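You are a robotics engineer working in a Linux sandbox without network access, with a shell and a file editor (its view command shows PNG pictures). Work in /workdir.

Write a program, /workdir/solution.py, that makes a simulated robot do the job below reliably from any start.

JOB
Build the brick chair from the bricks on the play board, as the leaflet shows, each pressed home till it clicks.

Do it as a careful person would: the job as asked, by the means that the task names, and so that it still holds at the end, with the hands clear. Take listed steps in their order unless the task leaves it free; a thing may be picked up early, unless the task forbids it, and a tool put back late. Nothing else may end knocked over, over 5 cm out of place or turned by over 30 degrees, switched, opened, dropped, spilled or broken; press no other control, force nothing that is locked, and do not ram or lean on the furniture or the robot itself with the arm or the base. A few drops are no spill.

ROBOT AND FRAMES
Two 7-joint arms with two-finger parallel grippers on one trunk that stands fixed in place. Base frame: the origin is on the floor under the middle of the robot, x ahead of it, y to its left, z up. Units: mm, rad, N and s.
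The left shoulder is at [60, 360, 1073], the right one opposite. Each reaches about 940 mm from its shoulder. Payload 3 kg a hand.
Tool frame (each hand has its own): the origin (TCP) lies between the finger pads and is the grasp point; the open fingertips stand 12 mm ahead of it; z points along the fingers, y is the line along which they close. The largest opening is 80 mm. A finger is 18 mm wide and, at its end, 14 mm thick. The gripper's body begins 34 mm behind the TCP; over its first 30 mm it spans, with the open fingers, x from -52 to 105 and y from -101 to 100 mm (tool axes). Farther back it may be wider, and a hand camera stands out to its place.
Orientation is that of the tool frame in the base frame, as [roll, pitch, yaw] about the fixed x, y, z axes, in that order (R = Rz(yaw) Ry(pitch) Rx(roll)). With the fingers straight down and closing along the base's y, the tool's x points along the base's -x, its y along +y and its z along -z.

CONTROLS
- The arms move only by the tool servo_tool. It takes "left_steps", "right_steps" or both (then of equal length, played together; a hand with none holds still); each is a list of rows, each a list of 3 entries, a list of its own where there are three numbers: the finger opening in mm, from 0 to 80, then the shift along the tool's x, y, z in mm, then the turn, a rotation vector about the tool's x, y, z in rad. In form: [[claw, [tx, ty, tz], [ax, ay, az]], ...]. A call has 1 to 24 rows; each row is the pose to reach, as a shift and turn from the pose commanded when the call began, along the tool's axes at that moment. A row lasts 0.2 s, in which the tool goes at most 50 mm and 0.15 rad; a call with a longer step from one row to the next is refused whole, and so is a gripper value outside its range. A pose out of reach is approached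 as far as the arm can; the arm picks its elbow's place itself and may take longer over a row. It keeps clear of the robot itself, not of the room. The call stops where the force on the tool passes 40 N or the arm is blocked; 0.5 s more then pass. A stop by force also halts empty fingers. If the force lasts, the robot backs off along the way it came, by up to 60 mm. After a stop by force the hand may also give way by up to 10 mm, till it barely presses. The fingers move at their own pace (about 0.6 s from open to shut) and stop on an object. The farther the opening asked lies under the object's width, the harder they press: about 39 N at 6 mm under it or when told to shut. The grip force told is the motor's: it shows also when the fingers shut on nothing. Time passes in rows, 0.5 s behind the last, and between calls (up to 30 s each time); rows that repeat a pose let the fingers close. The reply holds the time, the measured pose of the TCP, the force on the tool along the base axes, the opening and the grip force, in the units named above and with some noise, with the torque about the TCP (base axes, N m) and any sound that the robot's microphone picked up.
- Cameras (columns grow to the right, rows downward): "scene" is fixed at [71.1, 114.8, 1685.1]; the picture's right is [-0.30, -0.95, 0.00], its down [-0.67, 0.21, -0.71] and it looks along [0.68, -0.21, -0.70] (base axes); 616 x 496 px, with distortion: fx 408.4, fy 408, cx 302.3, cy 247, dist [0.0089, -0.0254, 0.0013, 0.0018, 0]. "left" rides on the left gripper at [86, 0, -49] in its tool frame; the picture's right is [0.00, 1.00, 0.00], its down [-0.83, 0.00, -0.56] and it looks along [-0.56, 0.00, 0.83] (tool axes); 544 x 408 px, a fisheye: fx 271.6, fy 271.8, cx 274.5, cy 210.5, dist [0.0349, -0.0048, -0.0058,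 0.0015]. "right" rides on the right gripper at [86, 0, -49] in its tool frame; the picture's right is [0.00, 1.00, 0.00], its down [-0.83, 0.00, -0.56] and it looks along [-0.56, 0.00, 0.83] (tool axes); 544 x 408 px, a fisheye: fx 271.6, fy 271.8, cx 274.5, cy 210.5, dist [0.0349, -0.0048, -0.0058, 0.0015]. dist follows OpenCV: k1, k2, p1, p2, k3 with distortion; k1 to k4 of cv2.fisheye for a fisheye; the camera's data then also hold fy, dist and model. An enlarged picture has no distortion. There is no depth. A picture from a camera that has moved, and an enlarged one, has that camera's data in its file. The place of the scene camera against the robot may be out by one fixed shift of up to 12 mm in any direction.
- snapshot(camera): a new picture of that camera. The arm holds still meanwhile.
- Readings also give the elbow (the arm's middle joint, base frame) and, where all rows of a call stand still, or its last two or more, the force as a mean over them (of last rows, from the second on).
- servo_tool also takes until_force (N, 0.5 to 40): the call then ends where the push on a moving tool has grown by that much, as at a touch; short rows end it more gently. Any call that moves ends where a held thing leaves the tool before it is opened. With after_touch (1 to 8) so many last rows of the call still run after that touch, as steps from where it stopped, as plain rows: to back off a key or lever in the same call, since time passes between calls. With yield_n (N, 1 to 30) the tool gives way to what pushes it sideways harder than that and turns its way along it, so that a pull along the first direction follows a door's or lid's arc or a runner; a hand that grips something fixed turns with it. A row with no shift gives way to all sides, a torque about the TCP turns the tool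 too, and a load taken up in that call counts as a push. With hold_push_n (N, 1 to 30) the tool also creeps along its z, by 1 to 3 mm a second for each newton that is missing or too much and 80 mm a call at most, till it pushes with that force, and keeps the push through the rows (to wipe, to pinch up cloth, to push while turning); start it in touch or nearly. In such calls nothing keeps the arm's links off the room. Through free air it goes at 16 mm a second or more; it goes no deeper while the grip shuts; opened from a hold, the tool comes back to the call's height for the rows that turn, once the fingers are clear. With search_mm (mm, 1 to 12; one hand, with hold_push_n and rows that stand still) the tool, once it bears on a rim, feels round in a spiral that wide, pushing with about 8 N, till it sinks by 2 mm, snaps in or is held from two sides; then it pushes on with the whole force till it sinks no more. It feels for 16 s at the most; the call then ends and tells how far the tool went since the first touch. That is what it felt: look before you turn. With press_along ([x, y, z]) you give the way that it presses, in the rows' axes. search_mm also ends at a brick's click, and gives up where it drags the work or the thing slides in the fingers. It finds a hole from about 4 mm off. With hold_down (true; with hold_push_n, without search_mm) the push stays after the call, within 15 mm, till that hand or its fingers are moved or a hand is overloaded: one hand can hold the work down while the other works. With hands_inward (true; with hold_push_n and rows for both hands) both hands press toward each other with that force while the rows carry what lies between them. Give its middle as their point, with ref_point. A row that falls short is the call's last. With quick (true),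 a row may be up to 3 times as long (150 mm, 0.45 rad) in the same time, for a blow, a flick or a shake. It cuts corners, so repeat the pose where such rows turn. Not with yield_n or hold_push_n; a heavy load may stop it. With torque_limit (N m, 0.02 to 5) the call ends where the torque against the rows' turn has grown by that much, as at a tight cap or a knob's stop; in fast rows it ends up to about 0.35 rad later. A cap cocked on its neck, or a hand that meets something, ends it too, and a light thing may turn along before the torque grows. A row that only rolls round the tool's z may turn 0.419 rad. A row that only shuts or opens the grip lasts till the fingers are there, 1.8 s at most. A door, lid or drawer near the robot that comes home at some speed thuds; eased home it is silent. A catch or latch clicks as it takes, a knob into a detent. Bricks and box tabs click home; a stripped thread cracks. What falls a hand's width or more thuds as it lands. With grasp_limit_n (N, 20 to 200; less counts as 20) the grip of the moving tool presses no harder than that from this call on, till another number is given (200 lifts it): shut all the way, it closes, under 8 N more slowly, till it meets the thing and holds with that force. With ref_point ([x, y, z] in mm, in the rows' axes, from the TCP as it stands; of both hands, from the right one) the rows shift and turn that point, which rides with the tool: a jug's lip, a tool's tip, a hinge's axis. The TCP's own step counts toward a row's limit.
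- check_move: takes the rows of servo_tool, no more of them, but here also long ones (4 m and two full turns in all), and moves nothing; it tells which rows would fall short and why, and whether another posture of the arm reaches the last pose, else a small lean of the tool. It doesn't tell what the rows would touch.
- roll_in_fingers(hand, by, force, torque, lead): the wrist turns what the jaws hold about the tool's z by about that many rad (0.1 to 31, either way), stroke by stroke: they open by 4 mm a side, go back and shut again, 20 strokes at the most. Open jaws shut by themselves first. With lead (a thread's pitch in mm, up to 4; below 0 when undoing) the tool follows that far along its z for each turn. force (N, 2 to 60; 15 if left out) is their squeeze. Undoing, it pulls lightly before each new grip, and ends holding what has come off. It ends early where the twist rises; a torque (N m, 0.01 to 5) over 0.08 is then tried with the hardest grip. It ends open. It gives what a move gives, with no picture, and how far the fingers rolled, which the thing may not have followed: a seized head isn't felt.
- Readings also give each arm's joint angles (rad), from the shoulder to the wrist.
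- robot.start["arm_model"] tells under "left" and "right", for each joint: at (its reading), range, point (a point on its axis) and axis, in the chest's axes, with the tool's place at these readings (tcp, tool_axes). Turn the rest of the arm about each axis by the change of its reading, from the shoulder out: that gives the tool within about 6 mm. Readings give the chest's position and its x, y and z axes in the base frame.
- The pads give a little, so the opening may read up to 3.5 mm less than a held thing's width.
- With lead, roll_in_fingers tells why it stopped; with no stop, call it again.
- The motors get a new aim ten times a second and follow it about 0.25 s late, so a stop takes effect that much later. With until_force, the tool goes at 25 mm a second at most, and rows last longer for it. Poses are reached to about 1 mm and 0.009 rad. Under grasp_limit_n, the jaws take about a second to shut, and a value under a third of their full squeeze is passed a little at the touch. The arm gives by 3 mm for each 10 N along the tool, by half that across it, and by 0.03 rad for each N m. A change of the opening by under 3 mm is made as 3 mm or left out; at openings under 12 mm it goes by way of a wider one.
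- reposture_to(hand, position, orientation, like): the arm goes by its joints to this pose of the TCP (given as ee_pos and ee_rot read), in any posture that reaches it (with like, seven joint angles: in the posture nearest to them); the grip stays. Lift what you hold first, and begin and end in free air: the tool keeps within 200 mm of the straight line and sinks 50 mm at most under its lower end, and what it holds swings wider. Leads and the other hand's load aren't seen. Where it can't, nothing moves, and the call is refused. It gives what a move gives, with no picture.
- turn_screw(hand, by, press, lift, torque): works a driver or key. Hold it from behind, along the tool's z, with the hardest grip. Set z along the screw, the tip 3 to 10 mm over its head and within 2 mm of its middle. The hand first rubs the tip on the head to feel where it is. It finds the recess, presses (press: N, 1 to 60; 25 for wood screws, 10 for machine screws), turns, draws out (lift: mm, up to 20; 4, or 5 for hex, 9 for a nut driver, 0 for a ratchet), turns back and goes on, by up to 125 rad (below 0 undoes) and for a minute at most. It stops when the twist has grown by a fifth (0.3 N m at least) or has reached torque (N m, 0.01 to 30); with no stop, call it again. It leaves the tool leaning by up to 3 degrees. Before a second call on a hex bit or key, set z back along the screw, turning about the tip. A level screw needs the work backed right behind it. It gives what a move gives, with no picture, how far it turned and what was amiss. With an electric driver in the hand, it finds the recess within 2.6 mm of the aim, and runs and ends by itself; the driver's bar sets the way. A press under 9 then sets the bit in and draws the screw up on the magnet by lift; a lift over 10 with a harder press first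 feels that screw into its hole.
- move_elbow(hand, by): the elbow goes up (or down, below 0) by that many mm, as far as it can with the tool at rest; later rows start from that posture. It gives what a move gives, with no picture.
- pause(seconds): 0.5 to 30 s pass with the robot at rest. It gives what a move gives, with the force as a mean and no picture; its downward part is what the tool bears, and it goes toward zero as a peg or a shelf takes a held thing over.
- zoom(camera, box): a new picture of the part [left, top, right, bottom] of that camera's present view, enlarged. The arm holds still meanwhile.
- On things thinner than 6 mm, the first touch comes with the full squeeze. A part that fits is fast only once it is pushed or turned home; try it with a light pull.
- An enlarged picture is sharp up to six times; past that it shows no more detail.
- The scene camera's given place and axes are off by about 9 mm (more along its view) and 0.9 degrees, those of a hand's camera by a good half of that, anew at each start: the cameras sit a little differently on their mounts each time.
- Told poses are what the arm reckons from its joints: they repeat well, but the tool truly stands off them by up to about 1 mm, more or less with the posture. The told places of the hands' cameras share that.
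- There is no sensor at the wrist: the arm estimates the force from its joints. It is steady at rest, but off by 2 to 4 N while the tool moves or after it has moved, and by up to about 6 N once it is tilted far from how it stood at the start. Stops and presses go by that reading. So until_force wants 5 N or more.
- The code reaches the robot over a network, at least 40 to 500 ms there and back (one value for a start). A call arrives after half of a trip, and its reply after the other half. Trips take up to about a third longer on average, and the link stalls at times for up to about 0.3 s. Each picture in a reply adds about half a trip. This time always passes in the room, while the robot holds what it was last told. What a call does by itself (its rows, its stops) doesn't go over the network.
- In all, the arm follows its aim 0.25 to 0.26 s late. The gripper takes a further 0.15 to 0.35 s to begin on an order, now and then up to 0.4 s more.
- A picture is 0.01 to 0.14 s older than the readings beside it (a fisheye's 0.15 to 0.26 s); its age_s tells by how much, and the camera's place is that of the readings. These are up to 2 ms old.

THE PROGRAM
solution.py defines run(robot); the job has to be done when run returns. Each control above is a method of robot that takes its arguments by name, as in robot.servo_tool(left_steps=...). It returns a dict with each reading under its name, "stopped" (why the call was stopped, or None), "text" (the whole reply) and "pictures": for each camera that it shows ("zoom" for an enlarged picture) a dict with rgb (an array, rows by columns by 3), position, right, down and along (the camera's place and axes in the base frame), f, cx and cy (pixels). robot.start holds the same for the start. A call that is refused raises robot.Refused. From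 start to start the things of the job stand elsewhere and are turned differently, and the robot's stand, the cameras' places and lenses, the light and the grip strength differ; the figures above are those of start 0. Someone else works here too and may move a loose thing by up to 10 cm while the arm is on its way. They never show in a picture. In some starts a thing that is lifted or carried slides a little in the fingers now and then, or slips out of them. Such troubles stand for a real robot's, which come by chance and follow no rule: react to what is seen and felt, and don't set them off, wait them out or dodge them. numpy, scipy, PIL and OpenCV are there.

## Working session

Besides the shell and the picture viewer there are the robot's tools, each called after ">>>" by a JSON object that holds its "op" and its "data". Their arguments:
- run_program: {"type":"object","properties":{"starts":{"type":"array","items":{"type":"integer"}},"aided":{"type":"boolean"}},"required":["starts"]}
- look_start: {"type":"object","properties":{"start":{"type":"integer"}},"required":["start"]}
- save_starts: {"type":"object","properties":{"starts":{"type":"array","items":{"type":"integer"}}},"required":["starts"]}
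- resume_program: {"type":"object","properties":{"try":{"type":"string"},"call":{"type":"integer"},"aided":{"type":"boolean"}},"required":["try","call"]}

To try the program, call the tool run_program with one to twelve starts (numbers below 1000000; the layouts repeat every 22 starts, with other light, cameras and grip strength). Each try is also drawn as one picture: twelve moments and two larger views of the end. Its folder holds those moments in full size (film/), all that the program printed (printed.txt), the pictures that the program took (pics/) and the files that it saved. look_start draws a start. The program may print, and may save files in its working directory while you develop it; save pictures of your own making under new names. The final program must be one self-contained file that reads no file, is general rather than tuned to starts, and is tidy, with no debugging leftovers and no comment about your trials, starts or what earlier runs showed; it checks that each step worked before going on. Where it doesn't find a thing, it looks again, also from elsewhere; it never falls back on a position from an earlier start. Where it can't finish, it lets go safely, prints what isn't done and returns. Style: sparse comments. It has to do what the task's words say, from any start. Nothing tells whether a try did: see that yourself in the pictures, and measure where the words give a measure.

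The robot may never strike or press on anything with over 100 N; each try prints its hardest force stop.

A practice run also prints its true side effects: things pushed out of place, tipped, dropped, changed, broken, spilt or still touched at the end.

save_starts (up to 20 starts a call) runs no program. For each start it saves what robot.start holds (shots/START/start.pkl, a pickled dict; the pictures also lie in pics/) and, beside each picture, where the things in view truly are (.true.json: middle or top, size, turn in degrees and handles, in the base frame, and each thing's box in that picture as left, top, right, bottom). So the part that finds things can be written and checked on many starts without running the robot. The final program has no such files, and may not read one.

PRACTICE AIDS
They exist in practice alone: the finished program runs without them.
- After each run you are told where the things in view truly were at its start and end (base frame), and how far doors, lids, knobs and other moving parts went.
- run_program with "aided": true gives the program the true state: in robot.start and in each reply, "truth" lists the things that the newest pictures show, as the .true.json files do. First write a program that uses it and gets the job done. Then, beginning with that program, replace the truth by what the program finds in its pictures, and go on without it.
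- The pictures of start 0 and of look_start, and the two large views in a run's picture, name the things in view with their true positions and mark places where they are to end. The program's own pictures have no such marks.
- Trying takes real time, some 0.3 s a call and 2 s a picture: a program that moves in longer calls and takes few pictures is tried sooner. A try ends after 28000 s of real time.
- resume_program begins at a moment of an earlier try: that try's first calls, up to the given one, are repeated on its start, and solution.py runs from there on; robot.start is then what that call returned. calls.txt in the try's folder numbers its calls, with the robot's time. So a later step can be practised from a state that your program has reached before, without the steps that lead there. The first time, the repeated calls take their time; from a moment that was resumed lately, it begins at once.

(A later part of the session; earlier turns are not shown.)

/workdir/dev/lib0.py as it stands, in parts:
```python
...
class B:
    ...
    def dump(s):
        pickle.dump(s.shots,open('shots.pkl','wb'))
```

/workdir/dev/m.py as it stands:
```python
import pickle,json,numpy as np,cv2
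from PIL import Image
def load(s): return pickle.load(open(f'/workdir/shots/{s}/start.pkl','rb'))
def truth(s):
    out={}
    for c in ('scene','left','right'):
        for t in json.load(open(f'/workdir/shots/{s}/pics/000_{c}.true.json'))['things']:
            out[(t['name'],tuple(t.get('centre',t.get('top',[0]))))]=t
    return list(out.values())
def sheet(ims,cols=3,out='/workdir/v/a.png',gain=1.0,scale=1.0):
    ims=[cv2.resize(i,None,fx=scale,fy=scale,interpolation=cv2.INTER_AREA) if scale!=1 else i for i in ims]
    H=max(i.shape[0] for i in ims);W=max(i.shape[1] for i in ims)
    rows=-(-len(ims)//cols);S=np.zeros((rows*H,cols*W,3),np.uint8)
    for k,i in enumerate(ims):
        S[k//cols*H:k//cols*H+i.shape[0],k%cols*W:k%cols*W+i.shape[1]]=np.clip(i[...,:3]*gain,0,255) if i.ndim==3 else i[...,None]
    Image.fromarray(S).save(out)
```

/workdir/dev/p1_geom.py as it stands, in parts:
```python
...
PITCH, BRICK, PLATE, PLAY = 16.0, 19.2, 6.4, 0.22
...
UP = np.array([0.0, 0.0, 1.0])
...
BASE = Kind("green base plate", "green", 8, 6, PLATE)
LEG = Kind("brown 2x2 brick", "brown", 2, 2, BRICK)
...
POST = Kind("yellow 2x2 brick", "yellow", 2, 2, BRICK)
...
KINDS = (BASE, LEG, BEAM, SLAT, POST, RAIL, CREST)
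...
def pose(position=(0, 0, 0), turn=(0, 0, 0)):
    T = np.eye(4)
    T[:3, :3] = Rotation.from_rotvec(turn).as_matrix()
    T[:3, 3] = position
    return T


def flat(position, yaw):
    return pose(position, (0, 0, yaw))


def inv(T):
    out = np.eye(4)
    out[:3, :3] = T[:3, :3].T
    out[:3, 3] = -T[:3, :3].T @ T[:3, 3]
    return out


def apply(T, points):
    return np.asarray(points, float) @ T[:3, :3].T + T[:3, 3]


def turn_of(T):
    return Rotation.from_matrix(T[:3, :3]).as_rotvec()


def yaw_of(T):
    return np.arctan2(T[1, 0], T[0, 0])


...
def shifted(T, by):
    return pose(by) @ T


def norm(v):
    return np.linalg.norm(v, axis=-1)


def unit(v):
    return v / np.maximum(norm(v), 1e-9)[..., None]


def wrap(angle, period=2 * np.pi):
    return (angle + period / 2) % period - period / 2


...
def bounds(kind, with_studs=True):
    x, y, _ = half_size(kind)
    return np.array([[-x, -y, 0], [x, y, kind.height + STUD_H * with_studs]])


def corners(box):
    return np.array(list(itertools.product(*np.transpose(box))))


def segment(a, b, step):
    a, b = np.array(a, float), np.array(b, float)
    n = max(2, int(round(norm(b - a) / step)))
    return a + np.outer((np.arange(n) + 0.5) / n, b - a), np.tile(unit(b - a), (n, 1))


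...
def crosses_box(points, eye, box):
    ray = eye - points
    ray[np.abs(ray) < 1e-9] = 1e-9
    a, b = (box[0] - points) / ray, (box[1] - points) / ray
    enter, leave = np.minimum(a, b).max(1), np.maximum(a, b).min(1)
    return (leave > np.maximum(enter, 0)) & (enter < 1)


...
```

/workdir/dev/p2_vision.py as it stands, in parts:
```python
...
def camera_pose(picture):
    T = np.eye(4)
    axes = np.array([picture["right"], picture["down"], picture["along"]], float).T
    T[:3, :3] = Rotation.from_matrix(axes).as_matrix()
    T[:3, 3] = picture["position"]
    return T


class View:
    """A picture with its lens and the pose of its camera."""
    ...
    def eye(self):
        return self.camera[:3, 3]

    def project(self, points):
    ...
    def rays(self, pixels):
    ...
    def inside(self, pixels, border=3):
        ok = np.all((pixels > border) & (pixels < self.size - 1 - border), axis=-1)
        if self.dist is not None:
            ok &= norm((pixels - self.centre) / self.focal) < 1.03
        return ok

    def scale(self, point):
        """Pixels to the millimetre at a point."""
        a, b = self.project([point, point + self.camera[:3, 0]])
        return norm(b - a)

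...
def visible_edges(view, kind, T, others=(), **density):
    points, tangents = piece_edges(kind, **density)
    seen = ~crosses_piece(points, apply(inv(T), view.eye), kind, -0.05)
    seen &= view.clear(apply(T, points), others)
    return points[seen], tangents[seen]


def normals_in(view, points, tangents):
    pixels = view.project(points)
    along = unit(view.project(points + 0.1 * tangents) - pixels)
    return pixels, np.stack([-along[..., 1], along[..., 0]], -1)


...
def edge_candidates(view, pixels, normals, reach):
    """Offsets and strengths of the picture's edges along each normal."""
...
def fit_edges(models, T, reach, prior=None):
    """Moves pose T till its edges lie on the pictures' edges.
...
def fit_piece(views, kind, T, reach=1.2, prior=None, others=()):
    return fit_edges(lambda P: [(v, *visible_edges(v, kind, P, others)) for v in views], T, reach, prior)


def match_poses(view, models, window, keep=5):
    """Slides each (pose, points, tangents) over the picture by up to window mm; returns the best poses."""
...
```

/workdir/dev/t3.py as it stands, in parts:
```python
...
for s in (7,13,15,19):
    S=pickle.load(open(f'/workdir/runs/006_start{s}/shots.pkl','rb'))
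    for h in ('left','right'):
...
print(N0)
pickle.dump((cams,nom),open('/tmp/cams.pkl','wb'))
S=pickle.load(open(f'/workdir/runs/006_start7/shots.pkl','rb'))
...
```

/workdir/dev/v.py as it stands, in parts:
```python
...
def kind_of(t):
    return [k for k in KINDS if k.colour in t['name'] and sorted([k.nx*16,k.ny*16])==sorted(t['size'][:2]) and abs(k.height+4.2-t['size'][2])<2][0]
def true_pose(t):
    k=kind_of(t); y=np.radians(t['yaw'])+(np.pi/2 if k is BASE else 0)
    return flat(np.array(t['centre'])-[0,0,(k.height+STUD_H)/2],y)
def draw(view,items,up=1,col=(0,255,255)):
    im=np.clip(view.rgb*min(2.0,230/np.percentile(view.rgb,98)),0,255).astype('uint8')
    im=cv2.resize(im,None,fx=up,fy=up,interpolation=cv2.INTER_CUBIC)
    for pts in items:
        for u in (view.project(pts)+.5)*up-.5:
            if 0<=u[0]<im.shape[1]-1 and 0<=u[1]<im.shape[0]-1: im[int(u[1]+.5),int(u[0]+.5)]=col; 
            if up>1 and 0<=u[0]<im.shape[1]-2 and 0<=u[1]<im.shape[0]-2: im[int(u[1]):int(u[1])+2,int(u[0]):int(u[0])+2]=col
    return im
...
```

View /workdir/v/a.png

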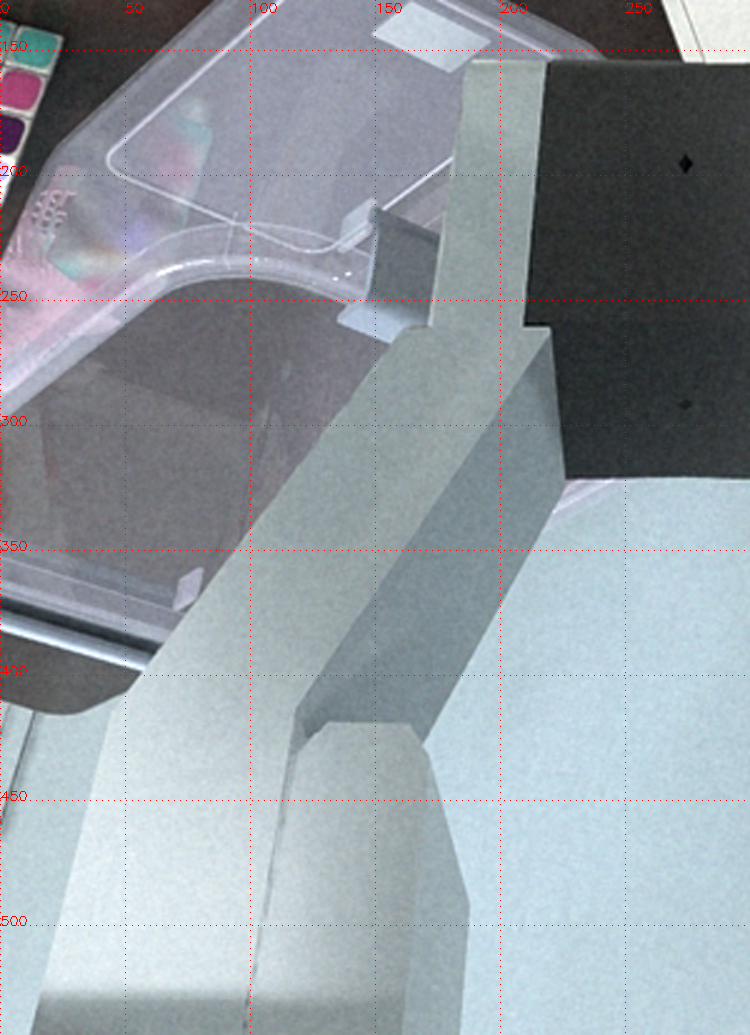

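```bash
cd /workdir/dev; cat > t4.py <<'E'
from v import *
from scipy.optimize import least_squares
cams,nom=pickle.load(open('/tmp/cams.pkl','rb'))
pics={}
for s,h in cams:
    S=pickle.load(open(f'/workdir/runs/006_start{s}/shots.pkl','rb'))
    N=[inv(nom[s,h])@inv(p['tool'])@camera_pose(p) for p in S if p['hand']==h]
    print(s,h,np.std([n[:3,3] for n in N],0),np.std([turn_of(n) for n in N],0)*1000,[p['gap'] for p in S if p['hand']==h and p['tag'] in ('fl','f0','f40')])
    pics[s,h]=[View(p,cams[s,h],None,p['gap']) for p in S if p['hand']==h and p['tag'] in ('fl','fr','f0','f40','f80')]
v=[v for v in pics[7,'left'] if v.gap<5][0]
def lift(u,x):
    r=v.rays(u);p=v.eye+r*(x-v.eye[0])/r[0];p[1]=-p[1]-v.gap/2;return p
E=[((192,154.5),9,(250,155),9),((217.5,160),9,(209.5,256),9),((185,162),9,(172,255),9),((220.5,265),9,(226,318),-9),
   ((230,321.5),-9,(250,321.5),-9),((156,268),9,(50,408),10.5),((216,266),9,(121,408),10.5),((223,326),-9,(174,420),-10),((43,420),10.5,(16,525),10.5),((117,432),10.5,(99,525),10.5),((134,419),10.5,(162,419.5),10.5)]
L=np.array([[lift(a,x),lift(b,y)] for a,x,b,y in E])
v=[v for v in pics[7,'left'] if 35<v.gap<45][0];r=v.rays((272,461));body=v.eye+r*(28-v.eye[0])/r[0]
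print(L.reshape(-1,6),body)
body=body[[0,2]]
def model(L,body,gap,n=14):
    t=(np.arange(n)+.5)/n
    P=(L[:,0,None]+(L[:,1]-L[:,0])[:,None]*t[:,None]).reshape(-1,3)+[0,gap/2,0];D=np.repeat(unit(L[:,1]-L[:,0]),n,0)
    B=np.c_[np.full(41,body[0]),np.linspace(-30,30,41),np.full(41,body[1])]
    return np.vstack([P,P*[1,-1,1],B]),np.vstack([D,D*[1,-1,1],np.tile([0,1.,0],(41,1))])
keys=list(cams);C={k:cams[k].copy() for k in keys};L0=L.copy();b0=body.copy()
for it,reach in enumerate((2,1.5,1,.7,.5,.4,.3,.3)):
    obs=[]
    for k in keys:
        def models(T):
            for v in pics[k]:
                P,D=model(L,body,v.gap);ok=v.inside(v.project(apply(T,P)));yield v,P[ok],D[ok]
        for v in pics[k]: v.camera=C[k]
        T,sc=fit_edges(models,np.eye(4),reach,(np.eye(4),[2]*3+[.004]*3) if it<2 else None);C[k]=inv(T)@C[k]
        if it in(0,7):print(k,round(sc,2),(inv(cams[k])@C[k])[:3,3],turn_of(inv(cams[k])@C[k])*1000)
        for v in pics[k]:
            v.camera=C[k];P,D=model(L,body,v.gap);u,n=normals_in(v,P,D);px=v.scale(np.zeros(3))
            w,hh=edge_candidates(v,u,n,reach*px*1.5+1);hh=hh*np.exp(-(w/(reach*px+1))**2);j=hh.argmax(1);i=np.arange(len(u))
            hid=crosses_box(P,v.eye,np.array([[-30,-100,-100],[body[0],100,body[1]+.7]]));hid[-41:]=False
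            ok=(hh[i,j]>.25)&v.inside(u)&~hid
            obs.append((k,v,ok,(u+n*w[i,j][:,None])[ok],n[ok]))
    def res(x):
        Ln=x[:L.size].reshape(L.shape);b=x[L.size:L.size+2];cx=x[L.size+2:].reshape(-1,6);r=[]
        Cn={k:C[k]@pose(c[:3],c[3:]) for k,c in zip(keys,cx)}
        for k,v,ok,u,n in obs:
            v.camera=Cn[k];e=((v.project(model(Ln,b,v.gap)[0][ok])-u)*n).sum(1)/.7;r.append(e/(1+e*e)**.25/2)
        for k in keys:
            d=inv(cams[k])@Cn[k];d0=inv(nom[k])@Cn[k];r+=[d[:3,3]/[.8,.8,1.],turn_of(d)/.002]
        return np.concatenate(r+[(Ln-L0).ravel()/2,(b-b0)/8])
    x=least_squares(res,np.r_[L.ravel(),body,np.zeros(6*len(keys))],x_scale=np.r_[np.ones(L.size+2),np.tile([1,1,1,.01,.01,.01],len(keys))],max_nfev=5).x
    L=x[:L.size].reshape(L.shape);body=x[L.size:L.size+2]
    for k,c in zip(keys,x[L.size+2:].reshape(-1,6)):C[k]=C[k]@pose(c[:3],c[3:])
print(np.round(L.reshape(-1,6),2).tolist(),body)
ims=[]
for k in (keys[3],keys[6]):
    for v in pics[k][1:4]:
        v.camera=C[k];ims.append(draw(v,[model(L,body,v.gap)[0]],up=1,col=(255,0,0)))
sheet(ims)
pickle.dump((L,body,C),open('/tmp/fing.pkl','wb'))
E
time python3 t4.py
```

```text
7 left [0.21 0.09 0.25] [1.02 0.14 0.33] [80.0, 0.0, 40.0]
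7 right [0.14 0.16 0.11] [0.31 0.43 0.82] [80.0, 0.0, 40.0]
13 left [0.14 0.06 0.11] [0.4  0.49 0.35] [80.0, 0.0, 40.0]
13 right [0.23 0.25 0.31] [0.99 0.24 0.14] [80.0, 0.0, 40.0]
15 left [0.15 0.12 0.23] [0.79 0.98 0.62] [79.9, 0.0, 39.9]
15 right [0.2  0.2  0.08] [0.48 0.49 0.38] [79.9, 0.0, 39.9]
19 left [0.33 0.35 0.46] [1.07 0.41 0.4 ] [80.0, 0.0, 40.0]
19 right [0.18 0.19 0.09] [0.45 0.44 0.41] [80.0, 0.0, 40.0]
[[  9.    12.01   8.37   9.     3.37   8.33]
 [  9.     8.14   7.46   9.     8.09  -6.54]
 [  9.    12.91   7.11   9.    12.95  -6.44]
 [  9.     6.59  -7.67  -9.     6.78  -6.25]
 [ -9.     6.17  -6.71  -9.     3.26  -6.7 ]
 [  9.    14.76  -8.08  10.5   23.4  -23.25]
 [  9.     7.15  -7.79  10.5   15.89 -23.21]
 [ -9.     7.14  -7.31 -10.    12.86 -18.08]
 [ 10.5   23.82 -24.28  10.5   23.88 -32.27]
 [ 10.5   15.89 -25.24  10.5   16.1  -32.22]
 [ 10.5   14.34 -24.14  10.5   11.41 -24.17]] [ 28.     0.19 -37.95]
(7, 'left') 0.57 [-0.18  0.8   1.57] [-2.96 -0.39 -0.58]
(7, 'right') 0.61 [-1.39  1.11  1.93] [ 3.03  1.55 -1.02]
(13, 'left') 0.62 [-0.22  0.71  1.04] [-0.98  1.16 -0.46]
(13, 'right') 0.53 [-0.65  1.98  1.64] [ 1.76 -0.76 -1.52]
(15, 'left') 0.49 [-0.4  -0.15  2.88] [-7.67 -0.3  -0.14]
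(15, 'right') 0.51 [-1.49 -0.24  2.65] [-6.59  2.38  1.35]
(19, 'left') 0.53 [-1.15 -0.92  2.31] [-8.02  1.86  2.59]
(19, 'right') 0.59 [-0.48 -1.13  0.5 ] [ 0.08  1.76 -1.74]
(7, 'left') 0.76 [-0.14  0.92  0.45] [ 1.71 -0.77 -0.54]
(7, 'right') 0.75 [-1.6   0.68  1.43] [ 0.12  3.38 -2.  ]
(13, 'left') 0.77 [-0.28  0.5   0.17] [-0.18  1.87 -0.85]
(13, 'right') 0.74 [-0.86  1.68  0.85] [ 2.22  0.54 -2.8 ]
(15, 'left') 0.72 [-0.77  0.26  0.63] [-1.12  3.32 -1.56]
(15, 'right') 0.73 [-1.75  0.21  0.53] [0.59 4.73 0.6 ]
(19, 'left') 0.75 [-1.22 -0.57  0.37] [-1.46  2.67  2.67]
(19, 'right') 0.75 [-0.72 -1.66 -0.05] [-4.03  3.15 -3.22]
[[8.15, 11.86, 8.56, 9.1, 3.39, 7.73], [9.83, 8.15, 7.49, 10.05, 8.08, -6.49], [9.84, 12.89, 7.07, 9.85, 13.0, -6.46], [9.16, 6.72, -8.23, -8.87, 6.79, -8.13], [-7.76, 6.18, -7.51, -7.72, 3.27, -7.46], [9.89, 14.33, -8.19, 11.38, 22.88, -23.38], [10.13, 6.57, -8.06, 11.3, 15.46, -23.38], [-7.37, 6.55, -7.81, -8.25, 12.62, -18.4], [11.43, 23.45, -24.28, 11.4, 23.48, -32.2], [11.54, 15.89, -25.2, 11.52, 15.9, -32.14], [11.6, 14.36, -24.72, 11.66, 11.44, -24.73]] [ 15.63 -35.98]
real	0m36.561s
user	0m44.354s
sys	0m0.648s
```

View /workdir/v/a.png

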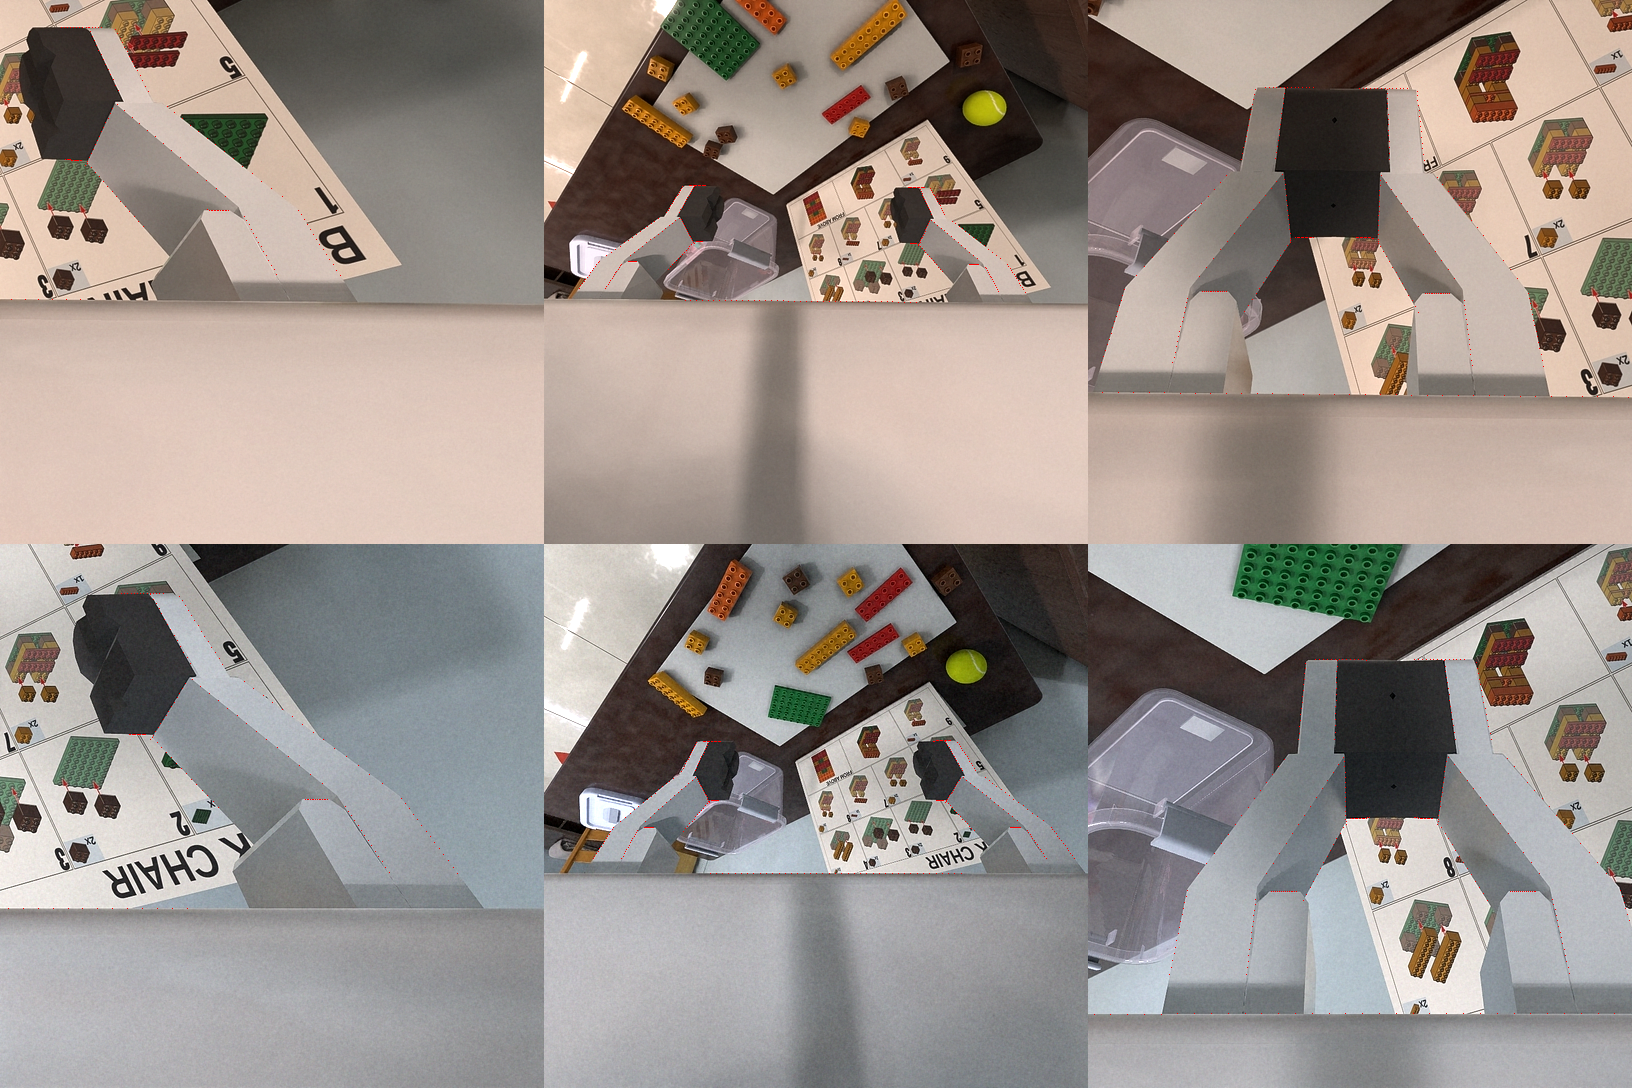

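```bash
cd /workdir/dev; cat >> p2_vision.py <<'E'


# ---------------------------------------------------------------- camera calibration on the fingers

# Straight edges of one shut finger, and the front edge of the gripper's body, in the tool frame.
FINGER_EDGES = np.array([
    [8.3, 11.9, 7.90, 8.3, 3.4, 7.90], [8.9, 8.15, 7.5, 8.9, 8.1, -6.5], [8.8, 12.9, 7.1, 8.8, 13.0, -6.5],
    [8.1, 6.72, -8.2, -8.8, 6.78, -8.15], [-8.8, 6.2, -7.48, -8.8, 3.3, -7.48],
    [8.85, 14.33, -8.2, 10.35, 22.88, -23.38], [9.05, 6.57, -8.06, 10.25, 15.46, -23.38],
    [-8.4, 6.55, -7.8, -9.3, 12.62, -18.4], [10.4, 23.45, -24.3, 10.4, 23.48, -32.2],
    [10.5, 15.9, -25.2, 10.5, 15.9, -32.1], [10.55, 14.4, -24.72, 10.55, 11.4, -24.72]]).reshape(-1, 2, 3)
BODY_EDGE = ((14.6, -30, -35.98), (14.6, 30, -35.98))


def hand_edges(gap):
    points, tangents = (np.vstack(p) for p in zip(*(segment(a, b, 0.7) for a, b in FINGER_EDGES)))
    points = points + [0, gap / 2, 0]
    body = segment(*BODY_EDGE, 1.0)
    return np.vstack([points, points * [1, -1, 1], body[0]]), np.vstack([tangents, tangents * [1, -1, 1], body[1]])


def fit_mount(views):
    """From views set at the told mount (tool frame): the true mount and the fit's score."""
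    def models(T):
        for view in views:
            points, tangents = hand_edges(view.gap)
            seen = view.inside(view.project(apply(T, points)))
            yield view, points[seen], tangents[seen]

    first, told = views[0], views[0].camera
    tries = [(pose(first.eye * s), *hand_edges(first.gap)) for s in np.arange(-0.18, 0.19, 0.015)]
    fits = [fit_edges(models, T, 2.0, (np.eye(4), [8] * 3 + [0.008] * 3)) for T in match_poses(first, tries, 16)]
    T, score = fit_edges(models, max(fits, key=lambda f: f[1])[0], 0.8)
    return inv(T) @ told, score
E
cat > t5.py <<'E'
from v import *
cams,nom=pickle.load(open('/tmp/cams.pkl','rb'))
Z=[];Y=[]
for s,h in cams:
    S=pickle.load(open(f'/workdir/runs/006_start{s}/shots.pkl','rb'))
    vs=[View(p,nom[s,h],None,p['gap']) for t in ('f40','f0','f80') for p in S if p['hand']==h and p['tag']==t]
    C,sc=fit_mount(vs);C2,_=fit_mount(vs[1:]);X=inv(nom[s,h])@C
    E=[];Tl=[]
    for p in S:
        if p['hand']==h and isinstance(p['tag'],dict) and p['tag']['tilt']==0:
            k=kind_of(p['tag']);v=View(p,camera_pose(p)@X,p['tool'],80);T0=true_pose(p['tag']);T0[2,3]=p['tag']['foot_top_z'][0]
            T,s2=fit_piece([v],k,T0,2.5);T,s2=fit_piece([v],k,T)
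            if k.nx>2 and s2>.55:E.append(T[:3,3]-T0[:3,3])
            if k is BASE:Tl.append(T[:2,2]*1000)
    d=inv(C)@C2
    print(s,h,round(sc,2),'2view',d[:3,3],turn_of(d)*1000,'err',np.mean(E,0) if E else '',np.std(E,0) if E else '','tilt',np.mean(Tl,0) if Tl else '')
E
python3 t5.py
```

```text
7 left 0.68 2view [ 0.01 -0.2  -0.1 ] [-0.87 -0.02  0.25] err [ 0.69 -0.41 -0.18] [0.45 0.14 1.11] tilt [ 5.4  -0.49]
7 right 0.67 2view [-0.06 -0.16 -0.13] [-0.38  0.51 -0.24] err [ 1.44 -0.22 -0.92] [0.34 0.64 0.59] tilt [ 2.89 -2.03]
13 left 0.7 2view [-0.02 -0.18 -0.13] [-0.61  0.29  0.05] err [ 1.14  0.23 -0.21] [0.36 0.68 0.49] tilt [4.46 0.04]
13 right 0.67 2view [ 0.   -0.21 -0.16] [-0.98  0.01 -0.15] err [ 1.3  -1.09 -0.09] [0.49 0.21 0.79] tilt [6.59 0.25]
15 left 0.66 2view [-0.08 -0.34 -0.16] [-1.91  0.76 -0.24] err [ 1.32  0.2  -0.73] [0.61 0.71 0.45] tilt [ 2.65 -2.15]
15 right 0.68 2view [-0.12 -0.27 -0.14] [-1.43  0.91 -0.43] err [-0.43  0.07  0.09] [0.12 0.05 0.6 ] tilt [ 4.73 -4.58]
19 left 0.69 2view [-0.02 -0.21 -0.14] [-0.95  0.19  0.19] err [ 0.6   0.55 -1.27] [0.57 0.35 0.96] tilt 
19 right 0.67 2view [ 0.01 -0.25 -0.08] [-1.53  0.12  0.33] err   tilt 
```

```bash
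cd /workdir/dev; cat > p3_arm.py <<'E'


# ---------------------------------------------------------------- arms

DOWN = pose(turn=(0, np.pi, 0))
TIP = 10.0
WRIST_BACK, WRIST_SIDE, ARM_LENGTH = 207.0, 88.0, 719.0
ROWS = 24


class Trouble(Exception):
    """A step did not go as planned."""


def downward(position, yaw, lean=(0, 0, 0)):
    return pose(position, lean) @ flat((0, 0, 0), yaw) @ DOWN


def lean_and_yaw(tool):
    axis = np.cross(UP, -tool[:3, 2])
    lean = unit(axis) * np.arctan2(norm(axis), -tool[2, 2])
    return lean, yaw_of(pose(turn=-lean) @ tool @ DOWN)


class Arm:
    def __init__(self, robot, side):
        self.robot, self.side = robot, side
        self.sign = 1 if side == "left" else -1
        start = robot.start
        self.shoulder = np.array(start["chest position"]) + start["arm_model"][side]["point"][0]
        self.read(start)
        self.opening = 80.0
        self.fisheye = start["pictures"][side]
        self.mount = inv(self.tool) @ camera_pose(self.fisheye)
        self.correction = np.eye(4)
        self.gains = np.ones(3)
        self.sounds = []

    def read(self, reply):
        turn = Rotation.from_euler("xyz", reply[self.side + "_ee_rot"]).as_rotvec()
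        self.tool = pose(reply[self.side + "_ee_pos"], turn)
        self.force = np.array(reply[self.side + "_force"], float)
        self.gap = reply[self.side + "_finger_gap"]

    def call(self, control, **arguments):
        reply = getattr(self.robot, control)(**arguments)
        if self.side + "_ee_pos" in reply:
            self.read(reply)
        if reply.get("heard"):
            self.sounds.append(str(reply["heard"]))
        return reply

    def rows(self, poses):
        steps = [inv(self.tool) @ T for T in poses]
        return {self.side + "_steps": [[float(self.opening), S[:3, 3].tolist(), turn_of(S).tolist()] for S in steps]}

    def play(self, poses, **options):
        """Runs through the poses; returns why it stopped early, or None."""
        for k in range(0, len(poses), ROWS):
            stopped = self.call("servo_tool", **self.rows(poses[k:k + ROWS]), **options)["stopped"]
            if stopped:
                return stopped

    def twist(self, tool):
        """Yaw of the hand against the arm, unwrapped over the last joint's range."""
        out = tool[:3, 3] - self.shoulder
        heading, centre = np.arctan2(out[1], out[0]), -self.sign * np.pi / 4
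        return heading, centre + wrap(lean_and_yaw(tool)[1] - heading - centre)

    def path(self, waypoints, step=40.0, turn=0.125):
        poses = []
        for a, b in zip([self.tool, *waypoints], waypoints):
            lean_a, lean_b = lean_and_yaw(a)[0], lean_and_yaw(b)[0]
            yaw_a, yaw_b = sum(self.twist(a)), sum(self.twist(b))
            if abs(wrap(yaw_b - yaw_a)) < 0.2:
                yaw_b = yaw_a + wrap(yaw_b - yaw_a)
            n = int(max(norm(b[:3, 3] - a[:3, 3]) / step, (abs(yaw_b - yaw_a) + norm(lean_b - lean_a)) / turn)) + 1
            poses += [downward(a[:3, 3] + t * (b[:3, 3] - a[:3, 3]), yaw_a + t * (yaw_b - yaw_a),
                               lean_a + t * (lean_b - lean_a)) for t in np.arange(1, n + 1) / n]
        return poses

    def move(self, *waypoints, step=40.0, **options):
        poses = self.path(waypoints, step)
        return self.play(poses + poses[-1:], **options)

    def settle(self, target, within=0.5, tries=3):
        for _ in range(tries):
            off = inv(self.tool) @ target
            if norm(off[:3, 3]) < within and norm(turn_of(off)) < 0.006:
                break
            self.move(target)

    def open_to(self, opening):
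        self.opening = opening
        self.play([self.tool])

    def view(self, points=None, margin=6.0):
        """A whole picture, or one enlarged on the given points."""
        if points is None:
            picture = self.fisheye = self.call("snapshot", camera=self.side)["pictures"][self.side]
        else:
            wide = View(self.fisheye, self.tool @ self.mount)
            pixels = wide.project(points)
            centre = np.clip((pixels.min(0) + pixels.max(0)) / 2, 30, wide.size - 30)
            half = np.maximum(np.ptp(pixels, axis=0) / 2 + margin * wide.scale(np.mean(points, 0)), 30)
            box = np.r_[np.maximum(centre - half, 0), np.minimum(centre + half, wide.size)]
            picture = self.call("zoom", camera=self.side, box=[int(v) for v in box])["pictures"]["zoom"]
        camera = camera_pose(picture) @ self.correction
        return View(picture, camera, camera @ inv(self.mount), self.gap, self.gains)

    def calibrate(self):
        """Finds where the camera truly sits from the look of the fingers."""
        self.call("pause", seconds=0.5)
        views = []
        for opening in (40, 0, 80):
            self.open_to(opening)
            views.append(self.view(apply(self.tool, hand_edges(self.gap)[0]), 5))
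        told = inv(self.tool) @ views[-1].camera @ inv(self.correction)
        for view in views:
            view.camera = told
        mount, score = fit_mount(views)
        if score > 0.4:
            self.mount, self.correction = mount, inv(told) @ mount
        return score > 0.4
E
cat > dbg.py <<'E'


import pickle as _pk, time as _tm
np.set_printoptions(precision=2, suppress=True, linewidth=200)
_log = open('log.txt', 'w'); _views = []; _n = [0]; _truth = [None]
def say(*a): print(*a, file=_log, flush=True)
_call0 = Arm.call
def _call(self, control, **k):
    t0 = self.tool
    r = _call0(self, control, **k); _n[0] += 1
    if r.get('truth'): _truth[0] = r['truth']
    if control not in ('zoom', 'snapshot'):
        st = k.get(self.side + '_steps'); e = ''
        if st and control == 'servo_tool':
            d = inv(t0 @ pose(st[-1][1], st[-1][2])) @ self.tool; e = f'rows {len(st)} err {d[:3,3]} {norm(turn_of(d))*1000:.0f}'
        say(f"  #{_n[0]} {self.side[0]} {control[:5]} t{r.get('clock')} {self.tool[:3,3]} F{self.force} g{self.gap} {e}", {a: b for a, b in k.items() if 'steps' not in a} or '', r.get('heard') or '', (r['stopped'] or '')[:110], r['text'][:170] if control == 'check_move' else '', *[l for l in r['text'].split('\n') if 'short' in l or 'since' in l] if control != 'check_move' else '')
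    return r
Arm.call = _call
_view0 = Arm.view
def _view(self, points=None, margin=6.0):
    v = _view0(self, points, margin); v.n = _n[0]
    _views.append(dict(n=_n[0], side=self.side, rgb=(v.rgb / self.gains + .5).astype('uint8'), focal=v.focal, centre=v.centre, dist=v.dist, camera=v.camera, tool=v.tool, gap=v.gap, gains=self.gains, truth=_truth[0]))
    return v
Arm.view = _view
def dump(**more): _pk.dump(dict(views=_views, **more), open('dump.pkl', 'wb'))
def kind_of(t):
    return [k for k in KINDS if k.colour in t['name'] and sorted([k.nx*16,k.ny*16])==sorted(t['size'][:2]) and abs(k.height+4.2-t['size'][2])<2][0]
def true_pose(t):
    k=kind_of(t); y=np.radians(t['yaw'])+(np.pi/2 if k is BASE else 0)
    return flat([*t['centre'][:2],t['foot_top_z'][0]],y)
def show(T): return f'{T[:3,3]} y{np.degrees(yaw_of(T)):.1f} t{np.degrees(T[:2,2])}'
E
cat > e2.py <<'E'
def run(robot):
    try: exp(robot)
    finally: dump()
def refind(v,k,T,w=8,others=(),prior=None):
    B=match_poses(v,[(T,*visible_edges(v,k,T,others,step=3,around=8))],w,keep=2)
    T,s=max([fit_piece([v],k,P,others=others,prior=prior) for P in B],key=lambda r:r[1]);return fit_piece([v],k,T,.6,others=others,prior=prior)
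def exp(robot):
    a=Arm(robot,'right');say('cal',a.calibrate(),a.mount[:3,3])
    P=[(kind_of(t),true_pose(t)) for t in robot.start['truth'] if 'brick' in t['name'] or 'plate' in t['name']]
    B=[T for k,T in P if k is BASE][0]
    legs=sorted([T for k,T in P if k in (LEG,POST)],key=lambda T:norm(T[:2,3]-a.shoulder[:2]))
    by=wrap(yaw_of(B),np.pi/2)
    a.move(downward(B[:3,3]+[0,0,110],by));v=a.view(apply(B,corners(bounds(BASE))));B,s=refind(v,BASE,B);say('base',show(B),s)
    a.open_to(0);q=B[:3,3]+[75,-85,0]
    a.move(downward(q+[0,0,110],by),downward(q+[0,0,20],by));a.move(downward(q,by),step=2,until_force=6);say('touch z',a.tool[2,3]-B[2,3])
    for i in range(3): a.move(shifted(a.tool,[0,0,-1]));say('  press',a.tool[2,3]-B[2,3],a.force)
    a.move(downward(q+[0,0,90],by))
    done=[(BASE,np.eye(4))]
    for T,(sx,sy),offs in zip(legs,((1,1),(1,-1),(-1,1),(-1,-1)),([(3,0,0),(2.2,0,0),(1.6,0,0),(1,0,0),(0,0,0)],[(0,3,0),(0,2.2,0),(0,1.6,0),(0,1,0),(0,0,0)],[(0,0,10),(0,0,7),(0,0,4),(0,0,2),(0,0,0)],[(0,0,0)]*2)):
        y=wrap(yaw_of(T),np.pi/2);a.opening=46
        a.move(shifted(a.tool,[0,0,20]),downward(T[:3,3]+[0,0,80],y));v=a.view(apply(T,corners(bounds(LEG))));T,s=refind(v,LEG,T);say('leg',show(T),s)
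        y=wrap(yaw_of(T),np.pi/2);G=downward(T[:3,3]+[0,0,6+TIP],y)
        a.move(G,step=20);a.settle(G);a.open_to(0);H=inv(a.tool)@T
        a.move(shifted(a.tool,[0,0,60]))
        slot=pose((48*sx,32*sy,PLATE))
        for off in offs:
            Q=B@slot;Q=min([Q@flat((0,0,0),k*np.pi/2) for k in range(4)],key=lambda Q:abs(wrap(lean_and_yaw(Q@inv(H))[1]-by)));S=inv(B)@Q
            a.move(shifted(Q@inv(H),[0,0,35]));a.call('pause',seconds=.5)
            v=a.view(apply(a.tool@H,corners(bounds(LEG))));W,s=refind(v,LEG,v.tool@H,4);H=inv(v.tool)@W;say('held',show(DOWN@H),s)
            v=a.view(apply(B,corners(bounds(BASE))));B,s=refind(v,BASE,B,5,[(LEG,W)]+[(k,B@L) for k,L in done[1:]]);say('base',show(B),s)
            Q=B@S@flat((off[0],off[1],0),np.radians(off[2]));G=Q@inv(H)
            a.move(shifted(G,[0,0,6.5]),step=10);a.settle(shifted(G,[0,0,6.5]),.35,4);say('OFF',off,show(inv(B@S)@a.tool@H))
            a.sounds=[]
            for i in range(8):
                a.move(shifted(a.tool,[0,0,-2]));say('   z',show(inv(B@S)@a.tool@H),a.force,a.sounds)
                if a.sounds or a.force[2]>27:break
            if a.sounds:break
            a.move(shifted(a.tool,[0,0,25]))
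        done.append((LEG,slot));a.open_to(40);a.move(shifted(a.tool,[0,0,70]));a.call('pause',seconds=.5)
        v=a.view(apply(B,corners(bounds(BASE))));B,s=refind(v,BASE,B,5,[(k,B@L) for k,L in done[1:]]);say('base after',show(B),s)
        v=a.view(apply(B@slot,corners(bounds(LEG))));W,s=refind(v,LEG,B@slot,4);say('placed',show(inv(B@slot)@W),s)
E
cat p1_geom.py p2_vision.py p3_arm.py dbg.py e2.py > ../solution.py
```

```text
(no output)
```

>>> {"op": "run_program", "data": {"starts": [4], "aided": true}}

```text
start 4: the program ran to its end; ended at 359 s after 329 calls; force stops 0; side effects: none; picture: runs/007_start4/film.png
truly, at the start (base frame, mm): green base plate middle [578.0, -27.0, 794.0], turned -46.0 degrees; brown two-by-two brick middle [503.0, 42.0, 801.0], turned -131.0 degrees; brown two-by-two brick middle [473.0, -15.0, 801.0], turned -150.0 degrees; brown two-by-two brick middle [650.0, 185.0, 801.0], turned 64.0 degrees; brown two-by-two brick middle [722.0, 155.0, 801.0], turned 41.0 degrees; yellow two-by-eight brick middle [820.0, -101.0, 801.0], turned 156.0 degrees; yellow two-by-eight brick middle [638.0, 97.0, 801.0], turned 132.0 degrees; red two-by-six building plate middle [530.0, 252.0, 794.0], turned 27.0 degrees; red two-by-six building plate middle [612.0, 239.0, 794.0], turned -137.0 degrees; yellow two-by-two brick middle [773.0, -156.0, 801.0], turned 16.0 degrees; yellow two-by-two brick middle [562.0, 162.0, 801.0], turned 73.0 degrees; orange two-by-six building plate middle [376.0, 107.0, 794.0], turned -72.0 degrees; yellow two-by-two brick middle [735.0, -45.0, 801.0], turned -168.0 degrees; yellow two-by-two brick middle [827.0, 30.0, 801.0], turned -141.0 degrees; orange two-by-six brick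 middle [459.0, 117.0, 801.0], turned -47.0 degrees; tennis ball middle [663.0, 388.0, 813.0], turned -48.0 degrees
truly, at the end (base frame, mm): green base plate middle [583.0, -22.0, 794.0], turned -48.0 degrees; brown two-by-two brick middle [577.0, 103.0, 801.0], turned -132.0 degrees; brown two-by-two brick middle [597.0, 34.0, 807.0], turned -138.0 degrees; brown two-by-two brick middle [650.0, 186.0, 801.0], turned 64.0 degrees; brown two-by-two brick middle [723.0, 155.0, 801.0], turned 41.0 degrees; yellow two-by-eight brick middle [821.0, -100.0, 801.0], turned 156.0 degrees; yellow two-by-eight brick middle [639.0, 97.0, 801.0], turned 132.0 degrees; red two-by-six building plate middle [531.0, 253.0, 794.0], turned 27.0 degrees; red two-by-six building plate middle [612.0, 239.0, 794.0], turned -137.0 degrees; yellow two-by-two brick middle [568.0, -78.0, 807.0], turned 42.0 degrees; yellow two-by-two brick middle [563.0, 162.0, 801.0], turned 73.0 degrees; orange two-by-six building plate middle [377.0, 107.0, 794.0], turned -72.0 degrees; yellow two-by-two brick middle [736.0, -45.0, 801.0], turned -168.0 degrees; yellow two-by-two brick middle [828.0, 31.0, 801.0], turned -141.0 degrees; orange two-by-six brick middle [459.0, 118.0, 801.0], turned -47.0 degrees; play board middle [646.0, 41.0, 784.0], turned -46.0 degrees
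```

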